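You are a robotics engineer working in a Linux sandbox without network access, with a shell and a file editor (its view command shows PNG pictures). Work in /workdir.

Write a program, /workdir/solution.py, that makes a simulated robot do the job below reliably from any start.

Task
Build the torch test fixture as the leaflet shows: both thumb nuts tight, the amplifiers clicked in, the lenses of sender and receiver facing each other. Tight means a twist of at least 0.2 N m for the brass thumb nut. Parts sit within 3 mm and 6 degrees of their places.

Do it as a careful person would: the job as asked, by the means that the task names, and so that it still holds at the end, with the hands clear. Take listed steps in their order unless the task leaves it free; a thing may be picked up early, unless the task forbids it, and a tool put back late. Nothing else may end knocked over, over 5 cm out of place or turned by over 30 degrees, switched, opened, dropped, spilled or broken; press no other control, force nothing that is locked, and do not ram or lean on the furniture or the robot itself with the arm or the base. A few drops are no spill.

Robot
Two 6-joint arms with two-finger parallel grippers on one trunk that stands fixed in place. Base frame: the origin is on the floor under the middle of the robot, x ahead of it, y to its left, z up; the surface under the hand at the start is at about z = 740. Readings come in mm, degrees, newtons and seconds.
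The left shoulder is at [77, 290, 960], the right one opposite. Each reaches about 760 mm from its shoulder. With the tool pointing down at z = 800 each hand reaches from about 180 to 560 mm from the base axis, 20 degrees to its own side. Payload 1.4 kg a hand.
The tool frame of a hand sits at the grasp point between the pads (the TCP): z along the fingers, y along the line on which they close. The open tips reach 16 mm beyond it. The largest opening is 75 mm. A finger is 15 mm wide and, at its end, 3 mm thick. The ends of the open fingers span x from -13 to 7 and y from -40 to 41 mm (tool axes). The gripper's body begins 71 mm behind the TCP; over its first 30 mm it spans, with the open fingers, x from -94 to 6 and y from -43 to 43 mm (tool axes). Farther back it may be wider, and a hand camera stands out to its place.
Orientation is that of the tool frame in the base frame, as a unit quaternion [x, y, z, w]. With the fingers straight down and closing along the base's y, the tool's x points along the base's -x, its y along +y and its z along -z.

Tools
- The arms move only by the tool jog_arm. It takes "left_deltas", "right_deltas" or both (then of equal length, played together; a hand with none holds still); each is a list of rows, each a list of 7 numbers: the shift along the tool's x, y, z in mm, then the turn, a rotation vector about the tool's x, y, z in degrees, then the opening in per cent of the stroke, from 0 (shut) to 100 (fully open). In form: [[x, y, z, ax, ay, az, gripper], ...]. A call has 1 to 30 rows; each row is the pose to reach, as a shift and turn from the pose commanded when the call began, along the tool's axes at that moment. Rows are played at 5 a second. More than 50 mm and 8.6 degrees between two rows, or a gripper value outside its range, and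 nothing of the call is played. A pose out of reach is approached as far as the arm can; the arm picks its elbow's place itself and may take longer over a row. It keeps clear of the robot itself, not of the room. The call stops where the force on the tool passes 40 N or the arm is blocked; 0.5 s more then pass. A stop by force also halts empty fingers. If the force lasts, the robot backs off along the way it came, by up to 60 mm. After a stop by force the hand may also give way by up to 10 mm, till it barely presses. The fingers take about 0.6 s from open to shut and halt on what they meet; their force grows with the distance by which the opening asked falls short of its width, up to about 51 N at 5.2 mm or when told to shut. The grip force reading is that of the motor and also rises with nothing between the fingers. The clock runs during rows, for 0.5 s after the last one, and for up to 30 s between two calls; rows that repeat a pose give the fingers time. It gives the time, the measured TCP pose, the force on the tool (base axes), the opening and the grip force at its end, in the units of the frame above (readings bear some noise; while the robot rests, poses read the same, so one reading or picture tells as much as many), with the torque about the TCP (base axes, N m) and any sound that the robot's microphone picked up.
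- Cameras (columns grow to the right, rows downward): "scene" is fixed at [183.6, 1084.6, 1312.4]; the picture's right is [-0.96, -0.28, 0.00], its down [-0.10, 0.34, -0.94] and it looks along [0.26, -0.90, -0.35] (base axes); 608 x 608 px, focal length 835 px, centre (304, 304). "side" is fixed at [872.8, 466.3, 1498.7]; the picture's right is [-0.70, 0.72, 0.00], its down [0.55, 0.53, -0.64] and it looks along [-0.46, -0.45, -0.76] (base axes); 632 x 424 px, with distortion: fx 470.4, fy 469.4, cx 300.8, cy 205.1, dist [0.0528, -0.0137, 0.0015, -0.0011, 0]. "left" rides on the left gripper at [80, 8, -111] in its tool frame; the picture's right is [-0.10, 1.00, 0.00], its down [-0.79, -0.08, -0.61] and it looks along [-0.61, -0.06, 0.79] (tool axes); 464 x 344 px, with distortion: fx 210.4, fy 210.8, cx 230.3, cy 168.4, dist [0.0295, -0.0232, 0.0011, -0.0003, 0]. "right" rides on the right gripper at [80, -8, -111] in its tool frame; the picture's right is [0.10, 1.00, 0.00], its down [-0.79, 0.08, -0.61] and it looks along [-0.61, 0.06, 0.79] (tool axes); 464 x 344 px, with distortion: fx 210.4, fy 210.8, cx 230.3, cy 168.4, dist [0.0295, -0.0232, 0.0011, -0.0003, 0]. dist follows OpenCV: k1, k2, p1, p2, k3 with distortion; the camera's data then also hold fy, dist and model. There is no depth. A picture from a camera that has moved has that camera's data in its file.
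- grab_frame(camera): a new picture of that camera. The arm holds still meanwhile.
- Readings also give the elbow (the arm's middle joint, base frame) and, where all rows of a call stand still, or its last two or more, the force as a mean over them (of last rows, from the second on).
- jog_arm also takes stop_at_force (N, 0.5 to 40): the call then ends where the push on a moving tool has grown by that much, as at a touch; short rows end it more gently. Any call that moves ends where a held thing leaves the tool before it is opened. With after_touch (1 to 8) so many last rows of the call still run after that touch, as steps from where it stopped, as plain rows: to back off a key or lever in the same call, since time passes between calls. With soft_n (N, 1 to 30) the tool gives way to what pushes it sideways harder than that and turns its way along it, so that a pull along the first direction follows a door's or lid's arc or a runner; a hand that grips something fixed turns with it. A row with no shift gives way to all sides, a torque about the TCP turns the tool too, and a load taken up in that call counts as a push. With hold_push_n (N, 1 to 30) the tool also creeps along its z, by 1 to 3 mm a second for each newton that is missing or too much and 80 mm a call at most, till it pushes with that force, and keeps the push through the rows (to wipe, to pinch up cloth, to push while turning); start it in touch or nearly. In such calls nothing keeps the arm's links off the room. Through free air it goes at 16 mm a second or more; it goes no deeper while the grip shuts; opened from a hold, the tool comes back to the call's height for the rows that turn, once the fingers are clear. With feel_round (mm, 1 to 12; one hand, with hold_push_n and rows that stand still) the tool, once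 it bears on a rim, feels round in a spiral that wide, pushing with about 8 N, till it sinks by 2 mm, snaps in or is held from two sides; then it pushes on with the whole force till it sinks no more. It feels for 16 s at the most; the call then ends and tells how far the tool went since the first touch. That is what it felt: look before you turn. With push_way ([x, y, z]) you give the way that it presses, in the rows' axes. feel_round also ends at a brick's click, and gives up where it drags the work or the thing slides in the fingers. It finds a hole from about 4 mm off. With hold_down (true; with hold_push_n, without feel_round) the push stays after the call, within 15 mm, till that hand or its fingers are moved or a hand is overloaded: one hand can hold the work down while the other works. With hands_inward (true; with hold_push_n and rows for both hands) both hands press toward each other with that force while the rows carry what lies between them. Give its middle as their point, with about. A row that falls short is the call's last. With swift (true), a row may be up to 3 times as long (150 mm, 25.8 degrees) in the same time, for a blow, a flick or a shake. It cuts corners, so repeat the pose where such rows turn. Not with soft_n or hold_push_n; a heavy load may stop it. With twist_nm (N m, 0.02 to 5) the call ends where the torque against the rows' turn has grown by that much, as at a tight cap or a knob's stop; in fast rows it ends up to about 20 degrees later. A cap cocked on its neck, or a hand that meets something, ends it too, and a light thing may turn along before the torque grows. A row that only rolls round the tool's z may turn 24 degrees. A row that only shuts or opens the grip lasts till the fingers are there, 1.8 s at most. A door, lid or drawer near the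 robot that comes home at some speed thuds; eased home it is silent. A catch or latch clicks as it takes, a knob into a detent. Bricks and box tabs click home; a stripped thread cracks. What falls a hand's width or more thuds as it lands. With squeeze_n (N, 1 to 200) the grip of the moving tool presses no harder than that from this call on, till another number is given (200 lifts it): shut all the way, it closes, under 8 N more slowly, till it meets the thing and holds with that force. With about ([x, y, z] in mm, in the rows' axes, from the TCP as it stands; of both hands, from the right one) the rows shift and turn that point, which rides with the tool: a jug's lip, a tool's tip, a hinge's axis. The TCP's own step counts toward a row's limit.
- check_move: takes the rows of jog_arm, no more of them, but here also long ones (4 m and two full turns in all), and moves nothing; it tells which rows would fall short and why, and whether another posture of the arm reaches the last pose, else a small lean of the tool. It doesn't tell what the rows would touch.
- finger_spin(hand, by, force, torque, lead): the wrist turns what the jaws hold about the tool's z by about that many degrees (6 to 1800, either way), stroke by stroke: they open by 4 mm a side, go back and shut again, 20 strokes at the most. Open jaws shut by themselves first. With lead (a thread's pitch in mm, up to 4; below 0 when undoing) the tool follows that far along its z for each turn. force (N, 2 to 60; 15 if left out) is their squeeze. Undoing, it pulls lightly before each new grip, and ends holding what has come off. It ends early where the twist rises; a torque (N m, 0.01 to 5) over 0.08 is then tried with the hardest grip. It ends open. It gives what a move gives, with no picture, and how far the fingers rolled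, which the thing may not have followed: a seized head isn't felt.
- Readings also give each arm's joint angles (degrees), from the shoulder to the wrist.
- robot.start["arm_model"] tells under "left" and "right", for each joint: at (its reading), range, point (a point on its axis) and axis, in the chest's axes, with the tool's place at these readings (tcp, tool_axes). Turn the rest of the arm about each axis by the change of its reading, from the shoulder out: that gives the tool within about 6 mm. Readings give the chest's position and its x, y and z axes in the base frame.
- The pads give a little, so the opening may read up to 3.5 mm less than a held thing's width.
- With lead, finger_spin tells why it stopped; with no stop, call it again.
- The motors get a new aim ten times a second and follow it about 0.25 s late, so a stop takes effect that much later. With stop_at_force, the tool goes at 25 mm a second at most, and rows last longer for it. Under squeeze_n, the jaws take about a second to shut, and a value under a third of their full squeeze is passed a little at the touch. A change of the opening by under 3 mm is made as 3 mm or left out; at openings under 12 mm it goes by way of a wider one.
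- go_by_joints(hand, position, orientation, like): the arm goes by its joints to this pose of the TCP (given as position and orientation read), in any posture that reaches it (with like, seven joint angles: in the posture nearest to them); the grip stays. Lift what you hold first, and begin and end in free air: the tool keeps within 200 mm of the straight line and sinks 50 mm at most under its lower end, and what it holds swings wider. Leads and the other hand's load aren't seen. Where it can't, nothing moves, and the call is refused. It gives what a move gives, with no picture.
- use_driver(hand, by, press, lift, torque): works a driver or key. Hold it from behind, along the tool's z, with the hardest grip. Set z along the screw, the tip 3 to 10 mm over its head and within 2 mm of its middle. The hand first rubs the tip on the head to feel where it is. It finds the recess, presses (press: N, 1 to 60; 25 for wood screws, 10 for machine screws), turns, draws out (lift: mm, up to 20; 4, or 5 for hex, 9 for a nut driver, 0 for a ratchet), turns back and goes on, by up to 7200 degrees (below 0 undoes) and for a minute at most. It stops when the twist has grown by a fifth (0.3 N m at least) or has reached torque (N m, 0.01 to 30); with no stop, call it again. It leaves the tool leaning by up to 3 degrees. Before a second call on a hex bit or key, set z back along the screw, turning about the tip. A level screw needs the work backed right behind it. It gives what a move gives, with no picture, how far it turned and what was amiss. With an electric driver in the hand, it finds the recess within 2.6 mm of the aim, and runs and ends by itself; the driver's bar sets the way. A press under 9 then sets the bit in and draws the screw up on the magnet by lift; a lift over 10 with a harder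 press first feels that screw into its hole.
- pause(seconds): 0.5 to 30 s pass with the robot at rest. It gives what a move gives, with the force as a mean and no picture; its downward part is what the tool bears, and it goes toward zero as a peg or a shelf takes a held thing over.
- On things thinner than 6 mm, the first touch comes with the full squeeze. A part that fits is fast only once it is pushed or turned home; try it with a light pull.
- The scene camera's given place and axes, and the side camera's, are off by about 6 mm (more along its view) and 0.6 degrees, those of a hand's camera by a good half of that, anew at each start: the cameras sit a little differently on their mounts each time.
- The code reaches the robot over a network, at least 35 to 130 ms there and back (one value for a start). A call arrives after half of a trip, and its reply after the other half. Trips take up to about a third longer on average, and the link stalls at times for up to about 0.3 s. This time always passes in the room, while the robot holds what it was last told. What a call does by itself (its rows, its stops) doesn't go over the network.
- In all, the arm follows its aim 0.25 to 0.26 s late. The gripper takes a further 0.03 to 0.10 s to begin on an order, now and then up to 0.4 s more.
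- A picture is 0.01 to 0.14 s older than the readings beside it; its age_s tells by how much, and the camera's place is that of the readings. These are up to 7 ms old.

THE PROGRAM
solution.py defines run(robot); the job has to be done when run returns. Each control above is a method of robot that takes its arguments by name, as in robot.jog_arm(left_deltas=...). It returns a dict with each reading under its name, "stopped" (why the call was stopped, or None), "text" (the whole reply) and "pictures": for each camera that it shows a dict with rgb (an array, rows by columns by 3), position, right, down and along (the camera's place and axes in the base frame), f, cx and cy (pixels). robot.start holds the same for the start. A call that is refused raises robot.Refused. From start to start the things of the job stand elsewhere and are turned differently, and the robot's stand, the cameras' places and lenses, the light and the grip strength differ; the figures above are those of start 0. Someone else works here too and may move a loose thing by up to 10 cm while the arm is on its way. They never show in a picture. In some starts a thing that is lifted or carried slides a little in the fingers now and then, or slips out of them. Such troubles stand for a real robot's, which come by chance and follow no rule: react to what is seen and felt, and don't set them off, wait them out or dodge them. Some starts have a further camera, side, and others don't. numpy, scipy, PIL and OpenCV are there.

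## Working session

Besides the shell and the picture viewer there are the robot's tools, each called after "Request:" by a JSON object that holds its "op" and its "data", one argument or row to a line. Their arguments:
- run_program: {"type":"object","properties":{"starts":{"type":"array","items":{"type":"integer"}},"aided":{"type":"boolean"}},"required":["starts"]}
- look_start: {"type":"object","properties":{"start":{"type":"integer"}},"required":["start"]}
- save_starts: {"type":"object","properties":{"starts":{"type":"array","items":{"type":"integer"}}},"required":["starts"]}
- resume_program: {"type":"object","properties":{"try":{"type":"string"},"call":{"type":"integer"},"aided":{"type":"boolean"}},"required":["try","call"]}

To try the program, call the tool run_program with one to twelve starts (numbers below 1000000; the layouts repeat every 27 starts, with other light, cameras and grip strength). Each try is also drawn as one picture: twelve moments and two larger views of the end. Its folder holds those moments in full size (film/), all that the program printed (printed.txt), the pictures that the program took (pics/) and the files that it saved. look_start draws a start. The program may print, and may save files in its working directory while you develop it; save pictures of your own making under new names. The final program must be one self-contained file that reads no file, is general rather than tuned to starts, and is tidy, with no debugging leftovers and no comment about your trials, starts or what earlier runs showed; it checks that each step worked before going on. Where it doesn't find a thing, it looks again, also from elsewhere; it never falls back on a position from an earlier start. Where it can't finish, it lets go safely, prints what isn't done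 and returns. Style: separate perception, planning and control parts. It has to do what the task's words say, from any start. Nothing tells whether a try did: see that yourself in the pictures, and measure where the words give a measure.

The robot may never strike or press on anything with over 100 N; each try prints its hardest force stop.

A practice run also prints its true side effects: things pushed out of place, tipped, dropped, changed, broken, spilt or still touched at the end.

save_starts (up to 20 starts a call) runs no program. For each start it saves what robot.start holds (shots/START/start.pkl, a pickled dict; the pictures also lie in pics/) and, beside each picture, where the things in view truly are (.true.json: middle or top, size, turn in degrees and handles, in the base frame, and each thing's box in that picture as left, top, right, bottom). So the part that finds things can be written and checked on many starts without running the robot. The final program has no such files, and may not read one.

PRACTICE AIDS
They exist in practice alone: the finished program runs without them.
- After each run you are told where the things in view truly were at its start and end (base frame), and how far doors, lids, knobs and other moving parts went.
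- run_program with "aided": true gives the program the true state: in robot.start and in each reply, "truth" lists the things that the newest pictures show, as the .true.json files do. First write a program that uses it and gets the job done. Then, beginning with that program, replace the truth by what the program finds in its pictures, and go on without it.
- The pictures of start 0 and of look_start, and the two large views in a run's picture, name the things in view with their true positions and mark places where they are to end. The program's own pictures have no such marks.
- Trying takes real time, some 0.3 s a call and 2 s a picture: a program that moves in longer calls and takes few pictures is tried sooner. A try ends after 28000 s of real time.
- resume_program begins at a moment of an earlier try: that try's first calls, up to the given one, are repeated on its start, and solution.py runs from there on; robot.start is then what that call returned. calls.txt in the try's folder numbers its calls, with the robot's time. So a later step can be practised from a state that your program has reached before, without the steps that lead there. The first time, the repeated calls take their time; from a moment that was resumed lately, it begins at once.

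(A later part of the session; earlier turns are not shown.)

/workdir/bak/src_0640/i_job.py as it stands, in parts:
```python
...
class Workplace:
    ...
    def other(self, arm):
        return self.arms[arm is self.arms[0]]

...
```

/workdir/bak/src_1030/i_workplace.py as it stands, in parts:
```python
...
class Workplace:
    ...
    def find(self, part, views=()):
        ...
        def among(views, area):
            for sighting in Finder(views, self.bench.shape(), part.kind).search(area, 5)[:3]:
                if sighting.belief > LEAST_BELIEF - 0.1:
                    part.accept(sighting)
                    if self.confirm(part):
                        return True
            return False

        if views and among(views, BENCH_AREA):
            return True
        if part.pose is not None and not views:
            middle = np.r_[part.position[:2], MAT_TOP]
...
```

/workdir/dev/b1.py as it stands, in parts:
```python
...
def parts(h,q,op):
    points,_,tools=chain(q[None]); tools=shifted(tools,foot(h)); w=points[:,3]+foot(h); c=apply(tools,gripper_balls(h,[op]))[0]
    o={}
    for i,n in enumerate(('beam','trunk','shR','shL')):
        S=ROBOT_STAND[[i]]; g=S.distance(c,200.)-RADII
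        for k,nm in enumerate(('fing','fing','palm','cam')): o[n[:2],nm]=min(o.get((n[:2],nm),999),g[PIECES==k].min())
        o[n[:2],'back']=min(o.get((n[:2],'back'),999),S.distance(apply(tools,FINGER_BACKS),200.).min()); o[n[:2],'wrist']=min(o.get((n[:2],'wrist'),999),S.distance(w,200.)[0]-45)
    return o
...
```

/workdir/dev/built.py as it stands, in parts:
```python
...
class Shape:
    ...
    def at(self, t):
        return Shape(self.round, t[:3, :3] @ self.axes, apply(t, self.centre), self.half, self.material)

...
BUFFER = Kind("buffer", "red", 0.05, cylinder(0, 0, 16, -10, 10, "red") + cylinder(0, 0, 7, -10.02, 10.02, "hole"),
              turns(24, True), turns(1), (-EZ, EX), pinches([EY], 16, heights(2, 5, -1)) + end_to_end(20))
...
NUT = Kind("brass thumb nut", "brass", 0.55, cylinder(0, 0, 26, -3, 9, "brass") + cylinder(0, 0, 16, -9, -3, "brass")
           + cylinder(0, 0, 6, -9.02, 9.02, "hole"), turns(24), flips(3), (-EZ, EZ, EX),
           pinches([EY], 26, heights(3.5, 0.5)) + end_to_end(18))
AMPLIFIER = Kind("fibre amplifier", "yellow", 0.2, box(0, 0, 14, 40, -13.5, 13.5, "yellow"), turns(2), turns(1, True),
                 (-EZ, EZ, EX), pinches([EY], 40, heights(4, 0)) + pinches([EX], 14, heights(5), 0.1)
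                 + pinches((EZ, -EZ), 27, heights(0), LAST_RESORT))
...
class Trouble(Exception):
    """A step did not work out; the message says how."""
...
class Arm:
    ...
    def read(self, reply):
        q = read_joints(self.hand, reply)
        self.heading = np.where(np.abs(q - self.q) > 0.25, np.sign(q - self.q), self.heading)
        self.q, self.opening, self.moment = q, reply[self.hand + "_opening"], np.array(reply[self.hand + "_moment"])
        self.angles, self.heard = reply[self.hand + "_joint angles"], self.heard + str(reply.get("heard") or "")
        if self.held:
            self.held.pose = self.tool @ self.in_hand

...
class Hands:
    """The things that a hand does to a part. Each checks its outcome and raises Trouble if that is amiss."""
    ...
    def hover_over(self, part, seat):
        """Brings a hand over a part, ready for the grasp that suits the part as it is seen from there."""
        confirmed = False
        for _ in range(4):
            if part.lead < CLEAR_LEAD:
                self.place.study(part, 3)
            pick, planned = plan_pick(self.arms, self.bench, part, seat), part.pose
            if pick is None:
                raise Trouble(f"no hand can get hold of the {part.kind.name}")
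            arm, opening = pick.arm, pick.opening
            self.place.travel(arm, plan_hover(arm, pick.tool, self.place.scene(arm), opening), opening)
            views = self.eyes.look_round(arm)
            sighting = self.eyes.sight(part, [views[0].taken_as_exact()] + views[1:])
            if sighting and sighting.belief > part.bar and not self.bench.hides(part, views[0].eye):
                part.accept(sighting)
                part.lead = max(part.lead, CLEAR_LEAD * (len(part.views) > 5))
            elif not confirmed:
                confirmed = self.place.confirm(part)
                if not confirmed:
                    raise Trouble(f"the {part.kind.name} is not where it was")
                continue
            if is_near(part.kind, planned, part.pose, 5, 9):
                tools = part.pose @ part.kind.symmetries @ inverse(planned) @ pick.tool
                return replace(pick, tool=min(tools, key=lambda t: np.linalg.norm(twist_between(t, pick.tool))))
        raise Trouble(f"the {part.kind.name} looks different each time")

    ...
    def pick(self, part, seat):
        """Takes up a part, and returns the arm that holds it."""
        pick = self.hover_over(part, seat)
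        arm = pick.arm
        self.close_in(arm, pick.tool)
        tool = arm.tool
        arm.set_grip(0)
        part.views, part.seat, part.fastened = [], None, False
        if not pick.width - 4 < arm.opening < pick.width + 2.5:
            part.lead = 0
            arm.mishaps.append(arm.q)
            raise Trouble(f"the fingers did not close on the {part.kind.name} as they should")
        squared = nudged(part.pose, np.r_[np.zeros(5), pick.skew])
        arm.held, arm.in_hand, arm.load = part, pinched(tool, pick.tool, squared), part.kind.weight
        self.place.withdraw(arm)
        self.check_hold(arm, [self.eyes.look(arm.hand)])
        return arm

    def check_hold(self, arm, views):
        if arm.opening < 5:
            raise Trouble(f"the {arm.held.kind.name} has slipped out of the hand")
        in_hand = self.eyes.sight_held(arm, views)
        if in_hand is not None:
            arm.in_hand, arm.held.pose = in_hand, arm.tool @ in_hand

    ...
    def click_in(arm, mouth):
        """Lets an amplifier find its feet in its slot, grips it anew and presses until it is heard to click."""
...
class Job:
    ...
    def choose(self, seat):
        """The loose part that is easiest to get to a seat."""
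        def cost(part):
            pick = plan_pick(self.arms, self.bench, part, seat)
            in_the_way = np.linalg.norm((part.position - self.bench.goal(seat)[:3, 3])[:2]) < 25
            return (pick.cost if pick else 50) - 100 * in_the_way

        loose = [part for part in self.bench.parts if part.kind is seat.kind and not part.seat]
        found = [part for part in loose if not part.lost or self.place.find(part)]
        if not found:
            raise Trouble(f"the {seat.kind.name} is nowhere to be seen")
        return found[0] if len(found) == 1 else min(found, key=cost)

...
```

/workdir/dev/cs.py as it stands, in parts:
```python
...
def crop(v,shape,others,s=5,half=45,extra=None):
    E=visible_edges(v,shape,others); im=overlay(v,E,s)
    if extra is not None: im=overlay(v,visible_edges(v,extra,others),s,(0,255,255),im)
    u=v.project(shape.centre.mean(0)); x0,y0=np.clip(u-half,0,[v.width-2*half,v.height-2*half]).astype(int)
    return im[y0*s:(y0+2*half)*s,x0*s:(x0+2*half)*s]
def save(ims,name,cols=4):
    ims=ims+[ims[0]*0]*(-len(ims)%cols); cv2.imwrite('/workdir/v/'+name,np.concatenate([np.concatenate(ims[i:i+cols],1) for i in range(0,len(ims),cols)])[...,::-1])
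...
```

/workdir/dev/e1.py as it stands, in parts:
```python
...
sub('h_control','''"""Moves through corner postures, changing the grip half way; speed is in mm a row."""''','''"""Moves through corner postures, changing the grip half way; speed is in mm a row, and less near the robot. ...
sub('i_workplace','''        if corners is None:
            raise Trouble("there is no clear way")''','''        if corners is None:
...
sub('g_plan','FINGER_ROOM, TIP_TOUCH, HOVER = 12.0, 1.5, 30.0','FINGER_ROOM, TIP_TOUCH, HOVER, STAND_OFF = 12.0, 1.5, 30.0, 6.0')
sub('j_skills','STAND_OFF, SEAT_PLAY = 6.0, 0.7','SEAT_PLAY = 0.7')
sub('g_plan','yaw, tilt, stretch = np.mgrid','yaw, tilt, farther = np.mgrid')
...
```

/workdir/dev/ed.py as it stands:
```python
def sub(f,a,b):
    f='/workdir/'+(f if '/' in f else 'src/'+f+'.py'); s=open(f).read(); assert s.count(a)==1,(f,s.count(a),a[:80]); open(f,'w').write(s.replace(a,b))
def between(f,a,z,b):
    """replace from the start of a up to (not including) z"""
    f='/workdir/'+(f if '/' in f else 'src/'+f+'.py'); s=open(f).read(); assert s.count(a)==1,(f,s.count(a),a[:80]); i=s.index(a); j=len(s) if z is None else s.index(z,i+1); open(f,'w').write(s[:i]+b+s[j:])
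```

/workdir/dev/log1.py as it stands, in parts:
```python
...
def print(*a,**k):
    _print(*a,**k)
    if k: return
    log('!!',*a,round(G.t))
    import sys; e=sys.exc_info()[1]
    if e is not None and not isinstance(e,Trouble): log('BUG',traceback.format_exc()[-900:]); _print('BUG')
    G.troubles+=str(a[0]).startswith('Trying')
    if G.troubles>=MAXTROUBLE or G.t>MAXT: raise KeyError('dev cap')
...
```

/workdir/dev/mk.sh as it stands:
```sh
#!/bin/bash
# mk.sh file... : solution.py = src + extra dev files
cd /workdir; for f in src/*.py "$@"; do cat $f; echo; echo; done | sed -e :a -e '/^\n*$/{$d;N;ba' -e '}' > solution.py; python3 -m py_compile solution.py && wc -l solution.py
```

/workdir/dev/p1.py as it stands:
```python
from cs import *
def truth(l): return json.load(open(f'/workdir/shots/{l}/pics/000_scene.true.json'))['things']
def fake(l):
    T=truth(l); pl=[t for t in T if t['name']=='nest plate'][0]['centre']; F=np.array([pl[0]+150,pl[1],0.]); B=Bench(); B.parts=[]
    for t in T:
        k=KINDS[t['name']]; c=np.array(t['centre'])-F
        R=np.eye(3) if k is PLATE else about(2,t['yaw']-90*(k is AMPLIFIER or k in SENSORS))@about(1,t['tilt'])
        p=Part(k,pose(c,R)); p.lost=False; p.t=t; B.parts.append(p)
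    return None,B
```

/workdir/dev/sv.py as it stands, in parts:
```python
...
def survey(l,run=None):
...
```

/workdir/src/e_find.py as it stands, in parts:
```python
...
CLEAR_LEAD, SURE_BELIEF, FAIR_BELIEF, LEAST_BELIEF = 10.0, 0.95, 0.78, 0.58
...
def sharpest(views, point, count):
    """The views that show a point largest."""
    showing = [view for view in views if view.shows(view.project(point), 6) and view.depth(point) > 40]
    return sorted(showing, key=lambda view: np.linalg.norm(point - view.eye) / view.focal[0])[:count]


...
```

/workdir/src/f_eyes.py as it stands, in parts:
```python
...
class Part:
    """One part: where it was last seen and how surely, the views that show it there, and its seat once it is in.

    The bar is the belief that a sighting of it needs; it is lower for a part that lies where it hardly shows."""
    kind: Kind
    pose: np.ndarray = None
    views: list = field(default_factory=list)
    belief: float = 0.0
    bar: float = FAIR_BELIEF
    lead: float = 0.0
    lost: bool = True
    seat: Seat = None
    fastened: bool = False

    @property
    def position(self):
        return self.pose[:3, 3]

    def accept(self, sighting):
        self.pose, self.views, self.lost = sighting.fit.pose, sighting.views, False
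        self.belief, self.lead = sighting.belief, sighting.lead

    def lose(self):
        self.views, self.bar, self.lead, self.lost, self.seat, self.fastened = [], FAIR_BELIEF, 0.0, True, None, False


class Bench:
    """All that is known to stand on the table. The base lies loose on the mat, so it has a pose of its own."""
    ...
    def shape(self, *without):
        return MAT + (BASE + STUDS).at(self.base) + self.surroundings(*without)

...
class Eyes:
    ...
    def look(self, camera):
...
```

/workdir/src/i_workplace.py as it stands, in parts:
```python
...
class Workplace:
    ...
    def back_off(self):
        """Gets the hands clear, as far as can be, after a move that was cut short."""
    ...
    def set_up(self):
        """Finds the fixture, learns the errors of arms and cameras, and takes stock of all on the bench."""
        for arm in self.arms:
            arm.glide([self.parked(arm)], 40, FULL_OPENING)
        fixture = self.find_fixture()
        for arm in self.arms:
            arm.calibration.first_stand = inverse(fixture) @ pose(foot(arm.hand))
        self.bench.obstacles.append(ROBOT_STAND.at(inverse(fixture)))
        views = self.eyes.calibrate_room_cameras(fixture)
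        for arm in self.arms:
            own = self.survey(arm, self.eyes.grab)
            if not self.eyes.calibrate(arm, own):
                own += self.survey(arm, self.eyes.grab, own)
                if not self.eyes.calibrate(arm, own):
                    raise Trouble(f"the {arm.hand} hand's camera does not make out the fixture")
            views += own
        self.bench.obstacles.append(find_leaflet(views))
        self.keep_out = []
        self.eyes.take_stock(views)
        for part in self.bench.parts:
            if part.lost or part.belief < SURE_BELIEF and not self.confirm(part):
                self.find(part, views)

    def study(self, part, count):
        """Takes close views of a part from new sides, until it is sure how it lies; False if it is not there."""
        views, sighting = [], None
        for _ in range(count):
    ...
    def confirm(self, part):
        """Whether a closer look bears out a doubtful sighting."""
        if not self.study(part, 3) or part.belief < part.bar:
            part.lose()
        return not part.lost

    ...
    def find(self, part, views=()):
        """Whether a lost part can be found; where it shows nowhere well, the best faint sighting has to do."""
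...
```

```bash
cd /workdir/dev; export OMP_NUM_THREADS=1; cat > e41.py <<'E'
from ed import *
sub('f_eyes','''    fastened: bool = False

''','''    fastened: bool = False
    misses: int = 0

''')
sub('j_skills','''            if pick is None:
                raise Trouble(f"no hand''','''            if pick is None:
                self.place.confirm(part)
                raise Trouble(f"no hand''')
sub('j_skills','''        pick = self.hover_over(part, seat)
        arm = pick.arm
''','''        part.misses += 1
        pick = self.hover_over(part, seat)
        arm = pick.arm
''')
sub('j_skills','''        self.check_hold(arm, [self.eyes.look(arm.hand)])
        return arm
''','''        self.check_hold(arm, [self.eyes.look(arm.hand)])
        part.misses = 0
        return arm
''')
sub('j_skills','''            return False
        return Hands.click_in(arm, mouth) if seat.kind is AMPLIFIER else True
''','''            return False
        if seat.kind is AMPLIFIER:
            return Hands.click_in(arm, mouth)
        return seat.kind is not NUT or depth < travel + 4  # a nut that meets no thread is upside down
''')
sub('i_workplace','''            if part.lost or part.belief < SURE_BELIEF and not self.confirm(part):
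                self.find(part, views)
''','''            try:
                if part.lost or part.belief < SURE_BELIEF and not self.confirm(part):
                    self.find(part, views)
            except Trouble:
                self.back_off()
''')
s=open('/workdir/src/i_workplace.py').read()
s=s.rstrip('\n')+'''

    def look_for_another(self, part):
        """Gives up a sighting that leads to no hold, if the bench clearly shows such a part somewhere else."""
        other, part.misses = Part(part.kind), 0
        if self.find(other) and other.belief > SURE_BELIEF:
            self.bench.parts[self.bench.parts.index(part)] = other
'''
open('/workdir/src/i_workplace.py','w').write(s)
sub('k_job','''        loose = [part for part in self.bench.parts if part.kind is seat.kind and not part.seat]
''','''        for part in self.bench.loose():
            if part.kind is seat.kind and part.misses >= 3:
                self.place.look_for_another(part)
        loose = [part for part in self.bench.parts if part.kind is seat.kind and not part.seat]
''')
E
python e41.py; time python det.py 4 10 2 7
```

```text
 4 buff(b0.71 linf) send(b1.62 l2 T91/0) t=52
10 buff(b0.84 linf) t=47
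 2 gaug(b0.72 linf) nut(b1.15 l1 T139/90) t=47
 7 post(b0.68 linf) t=48
real	1m41.348s
user	3m1.219s
sys	0m9.541s
```

```bash
cd /workdir/dev; export OMP_NUM_THREADS=1; cat sv.py; cat > w3.py <<'E'
from sv import *
ims=[]
for l in (4,10):
    c=survey(l); D=pickle.load(open(f'det_{l}.pkl','rb'))
    n,po,lost,b=min([d for d in D if d[0]=='buffer'],key=lambda d:d[3]); print(l,po[:3,3],b,po[:3,2])
    B=Bench(); B.obstacles=c['bench'].obstacles
    for p,d in zip(B.parts,D):
        if d[1] is not po: p.pose,p.lost=d[1],d[2]
    for v in sharpest(c['views'],po[:3,3],5): ims.append(crop(v,BUFFER.shape.at(po),B.shape(),4,40))
save(ims,'t9.png',5)
E
python w3.py
```

```text
from cs import *
import p1
RUNS={int(f.split('start')[1])%27:f.split('/')[-1] for r in('020','025','026') for f in glob.glob(f'/workdir/runs/{r}_start*')}
def survey(l,run=None):
    c=load_case(cpath(run or RUNS[l],1)); T=p1.truth(l); pl=[t for t in T if t['name']=='nest plate'][0]['centre']
    c['truth'],c['F']=T,np.array([pl[0]+150,pl[1],0.]); c['bench'].obstacles[0]=ROBOT_STAND.at(c['arms'][0]['cal']['first_stand']@pose(-foot('left')))
    lf=[l for l in open(f'/workdir/runs/{run or RUNS[l]}/log.txt') if l.startswith('leaflet')]
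    import os; f=f'/workdir/dev/lf_{run or RUNS[l]}.pkl'
    if not os.path.exists(f): s=find_leaflet(c['views']); pickle.dump([getattr(s,k) for k in Shape.FIELDS],open(f,'wb'))
    s=Shape(*pickle.load(open(f,'rb')))
    if s.half[0,0]<10: s.centre=s.centre+74*s.axes[:,:,0]; s.half=s.half+[[74,0,0]]
    c['bench'].obstacles.append(s); return c
def crops(c,p,k=4,half=60,s=3):
    V=sharpest(c['views'],np.array(p,float),k); ims=[]
    for v in V+[V[0]]*(k-len(V)):
        u=v.project(p); x0,y0=np.clip(u-half,0,[v.width-2*half,v.height-2*half]).astype(int)
        im=cv2.resize(v.raw[y0:y0+2*half,x0:x0+2*half],None,fx=s,fy=s,interpolation=cv2.INTER_CUBIC); cv2.circle(im,tuple(((u-(x0,y0))*s).astype(int).tolist()),2,(255,0,255),-1); ims.append(im)
    return ims
if __name__=='__main__':
    c=survey(19); ims=crops(c,(-62,-345,752))+crops(c,(208,111,749))
    c=survey(23); ims+=crops(c,(-3,-365,762))+crops(c,(115,194,764))
    save(ims,'t7.png',4)
4 [ 58.6 313.9 748. ] 0.7136284873908181 [-0.3 -1.   0. ]
10 [-61.2 285.  758. ] 0.8414004172988432 [0. 0. 1.]
```

View /workdir/v/t9.png

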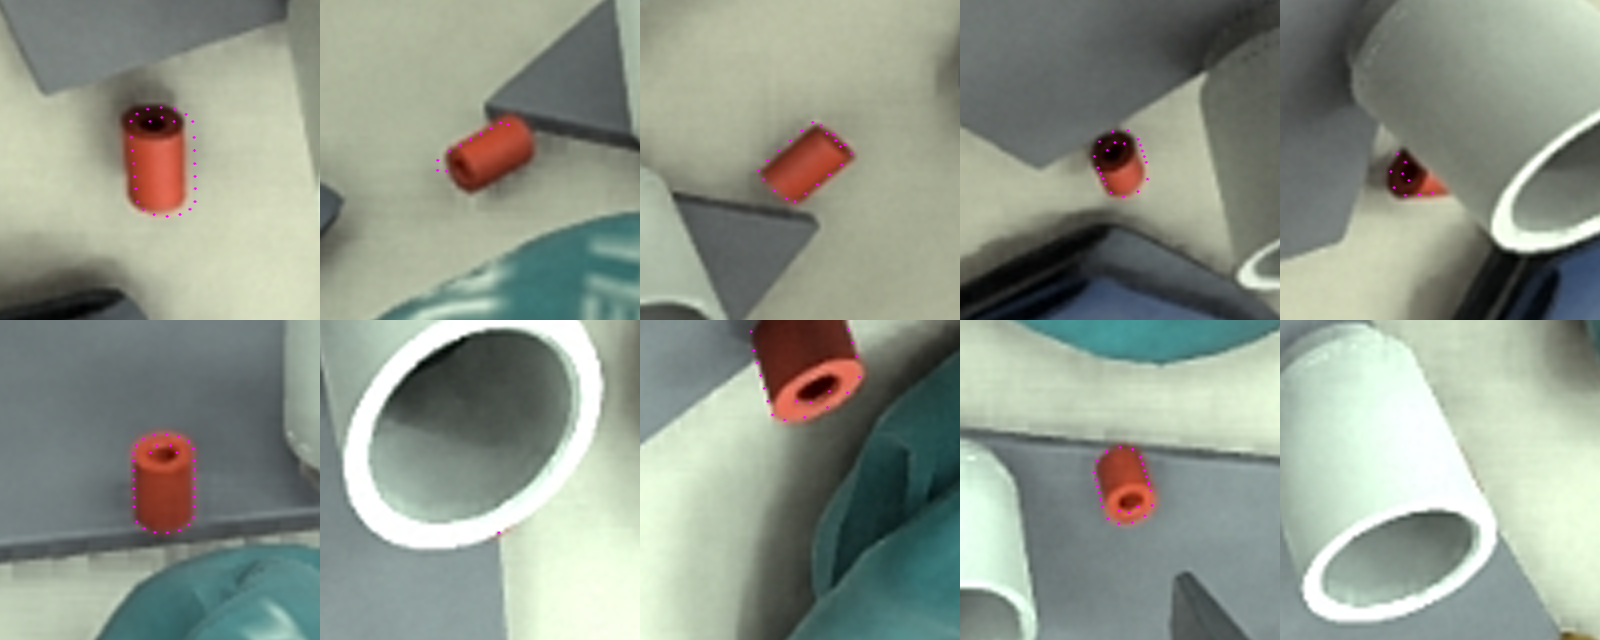

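```bash
cd /workdir/dev; export OMP_NUM_THREADS=1; cp vj.out vj_old.out; cp det.out det_old.out; (python vj.py $(seq 0 26) > vj.out 2>&1; python det.py > det.out 2>&1) & sleep 570
```

```text
(no output)
```

```bash
sleep 560; cd /workdir/dev; cat vj.out | cut -c1-260
```

```text
 0  bu:25 bu:30 bu:25 bu:30 pl:40 nu:25/135 nu:60/75 am3(c8w40):30 am3(c8w40):25 ne:35 ho:35 ga:45 po:30 po:50 re3(c8w26):30 se2(c7w31):60 t=65
 1  EARLY-nut[ 90. 123.] bu:25 bu:40 bu:35 bu2:30 pl:45 nu:35/105 nu:30/120 am2(c6w40):20 am3(c8w40):25 ne:30 ho:45 ga:40 po2:30 po:45 re:30 se:15 t=58
 2  bu:5 bu:20 bu:15 bu:10 pl:15 nu:20/195 nu2(c6w26):50/195 am2:0 CLEAR-gaug CLEAR-post am3(c8w40):10 ne:10 ho2(c6w42):50 ga:25 po:10 po:5 re:15 se:0 t=84
 3  bu:20 bu:20 bu:15 bu:35 pl:35 nu:15/195 nu:40/150 am2(c6w40):15 am3(c8w40):10 ne:25 ho:25 ga:30 po:20 po:15 re:15 se:5 t=46
 4  bu:5 bu:45 bu2(c6w16):40 bu2(c7w16):40 pl:0 nu:0/195 nu:0/195 am2:0 am3(c8w40):0 ne:0 ho:5 ga:20 po:20 po:15 re:30 se2:35 t=100
 5  bu:0 bu:5 bu:0 bu:15 pl:5 nu:25/195 nu2(c8w26):45/195 am3(c7w40):5 am3(c7w40):0 ne:5 ho:5 ga:30 po:5 po:5 re:5 se:10 t=80
 6  bu:0 bu:0 bu:5 bu2(c6w16):55 pl:0 nu:0/195 nu2(c6w26):40/195 am2(c7w40):10 am3(c7w40):0 ne:10 ho:0 ga2(c7w33):45 po:15 po2:50 re:30 se3(c6w25):0 t=120
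 7  bu:0 bu:25 bu:25 bu:25 pl:25 nu:20/150 nu:10/195 am2:10 CLEAR-post am3(c8w40):20 ne:5 ho:30 ga:35 po:15 po:5 re3(c7w26):15 se:0 t=69
 8  bu:20 bu:20 bu:15 bu:30 pl:30 nu:15/195 nu:25/120 am3(c7w40):15 am3(c7w40):5 ne:25 ho:25 ga2(c7w33):50 po:20 g3.1 SKEW13 po2(c7w66):50 re:20 se2(c6w31):55 t=72
 9  bu:20 bu:15 bu:10 bu2(c6w16):50 pl:20 nu:10/195 nu3(c10w26):55/120 am:35 am3(c7w40):0 ne:20 ho:15 ga:40 po:30 po:15 re2:30 se:20 t=77
10  bu:30 bu:35 bu:25 bu2(c6w16):35 pl:40 nu:30/135 nu:45/105 am3(c8w40):25 am3(c8w40):25 ne:35 ho:35 ga:50 po:30 po:20 re:30 se2:20 t=56
11  bu:0 bu:5 bu:0 bu:20 pl:5 nu:0/195 nu:10/180 am3(c7w40):0 am3(c7w40):0 ne:25 ho:10 ga:30 po:20 po:5 re:30 se2(c6w31):5 t=67
12  EARLY-post[94. 71.] bu:30 bu:25 bu:20 bu:40 pl:25 nu:20/150 nu2(c6w26):60/90 am3(c8w40):20 am3(c8w40):10 ne:30 g2.7 ho2(c8w33):50 ga:35 po:35 po:40 re:35 se:20 t=58
13  bu:30 bu:30 bu:35 bu2(c7w16):50 pl(c6w56):45 nu:25/135 nu:35/105 am3(c8w40):25 am2(c7w40):35 ne:35 ho:35 ga:45 po:30 ginf SKEW26 po:45 re:30 se:20 t=49
14  bu:20 bu:15 bu:10 bu:25 pl:15 nu:10/195 nu:20/135 am2(c6w40):0 am3(c7w40):0 ne:5 ho2(c6w42):50 ga:25 po:35 po:60 re:35 se:20 t=51
15  bu:20 bu:20 bu:15 bu:35 pl:30 nu:15/195 nu:35/120 am2(c6w40):20 am3(c7w40):5 ne:25 ho2(c6w42):50 ga2:30 po:20 po:10 re:25 se2:50 t=65
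16  bu:30 bu:30 bu:25 bu:50 pl:40 nu:25/135 nu:35/105 am2(c6w40):25 am3(c8w40):25 ne:40 ho:35 ga:50 po:30 po:20 re:35 se:15 t=41
17  bu:25 bu:30 bu:25 bu2(c6w16):50 pl(c6w56):40 nu:25/135 nu2(c7w26):60/105 am3(c8w40):25 g2.7 am3(c12w27):25 ne:35 ho:35 ga:45 po:30 po:15 re2(c6w26):60 se2:35 t=88
18  bu:30 bu:25 bu:20 bu2(c6w16):35 pl:45 nu:20/165 nu:35/105 am3(c8w40):15 am3(c8w40):5 ne:25 ho:30 ga2(c7w33):50 po:45 po:30 re2:45 se:30 t=51
19  bu:20 bu:35 bu:30 bu:45 pl:45 nu:30/120 nu:50/120 am2(c6w40):15 am3(c9w40):25 ne:30 ho:40 ga:40 po:30 po:45 re:25 se2:35 t=49
20  bu:0 bu:5 bu:0 bu2(c7w16):50 pl:0 nu:5/195 nu2(c6w26):55/195 am3(c7w40):0 am3(c8w40):0 ne:10 ho:5 ga:15 po:25 po:15 re2:25 se2:35 t=101
21  bu:15 bu:15 bu:10 bu2(c6w16):40 pl:10 nu:10/195 nu:25/135 am2:5 am2(c7w40):10 ne:5 ho:15 ga:20 po:30 po:25 re:40 se2:50 t=72
22  bu:20 bu:45 bu2(c6w16):40 bu2(c7w16):50 pl:10 nu:5/195 nu:25/150 am3(c8w40):0 am3(c8w40):0 ne:15 ho:5 ga:40 po:15 po:5 re:10 se:0 t=108
23  bu:25 bu:35 bu:30 bu:50 pl:40 nu:30/105 nu:50/105 am2(c6w40):25 am3(c8w40):25 ne:35 ho:55 ga2(c7w33):50 po:30 po:15 re2:30 se:20 t=40
24  bu:5 bu:5 bu:15 bu:0 pl:5 nu:0/195 nu2(c6w26):50/195 am3(c8w40):0 g2.0 am3(c9w27):0 ne:0 ho:0 ga:20 po:10 po:0 re:10 ginf SKEW13 se2(c6w25):35 t=94
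25  bu:10 bu:15 bu:0 CLEAR-nest bu2(c7w16):55 pl:20 nu:10/195 nu:20/195 am2(c6w40):10 am2(c6w40):0 ne:20 ho:15 ga:35 po:15 po:10 re:5 se:60 t=94
26  bu:35 bu:35 bu:25 bu:45 pl:35 nu:25/120 nu:45/75 am2(c6w40):25 am3(c9w40):25 ne:35 g2.1 ho2(c7w33):50 ga:50 po:50 g1.9 po:55 re3(c9w26):50 se2(c6w25):40 t=63
```

```bash
cd /workdir/dev; for i in $(seq 56); do pgrep -f det.py >/dev/null || break; sleep 10; done; cat det.out | cut -c1-200; echo; cat det_old.out | cut -c1-200 | grep -E "MISS|FALSE"
```

```text
 0 gaug(b0.90 linf) post(b0.86 linf) ampl(b1.14 l23 T96/80) t=45
 1 gaug(b0.92 linf) post(b0.89 linf) post(b0.83 linf) t=40
 2 gaug(b0.72 linf) nut(b1.15 l1 T139/90) t=45
 3 t=46
 4 buff(b0.71 linf) send(b1.62 l2 T91/0) t=48
 5 t=43
 6 post(b0.94 linf) t=45
 7 post(b0.68 linf) t=45
 8 post(b0.92 linf) t=46
 9 gaug(b0.86 linf) rece(b0.92 l9) nut(b1.08 l4 T0/180) t=50
10 buff(b0.84 linf) t=44
11 nest(b1.14 l10 T13/27) gaug(b0.90 linf) send(b1.44 l2 T111/67) t=48
12 post(b0.93 linf) nut(b0.97 l17 T81/51) t=45
13 buff(b1.11 linf T17/0) gaug(b0.91 linf) t=43
14 gaug(b0.83 linf) post(b0.89 linf) t=42
15 t=43
16 t=46
17 gaug(b0.94 linf) t=47
18 t=45
19 send(b1.41 l3 T87/0) post(b0.72 linf) t=46
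20 buff(b1.22 linf T14/0) gaug(b0.93 linf) t=45
21 gaug(b0.86 linf) t=48
22 gaug(b0.83 linf) t=44
23 hold(b0.94 l8 T57/81) gaug(b0.78 linf) post(b0.94 linf) t=53
24 gaug(b0.90 linf) send(b1.43 l6 T116/67) t=44
25 gaug(b0.86 linf) send(b1.26 l1 T97/0) t=43
26 post(b0.94 linf) t=39

 4 MISS buffer[ 60. 312. 747.]T90 send(b1.62 l2 T91/0) FALSE buff[ -76. -385.  754.]b0.93 t=113
10 MISS buffer[-61. 285. 758.]T0 FALSE buff[ -79. -386.  751.]b0.97 t=158
```

```bash
cd /workdir; cp -r src bak/src_1815; dev/mk.sh dev/log1.py dev/cfg.py; cat dev/cfg.py; python -m py_compile solution.py && awk 'length>120' src/*.py | head; df -h /workdir | tail -1
```

```text
2900 solution.py
MAXTROUBLE,MAXT,SEATS,SKIP_AFTER=14,4200,None,8
WRIST_MOTORS = np.array([(-62, 0, 2, 41), (-60, 0, -22, 38), (0, 0, -74, 48)], float)  # about the wrist, before its sway
/dev/vda        252G   14G   68G  17% /
```

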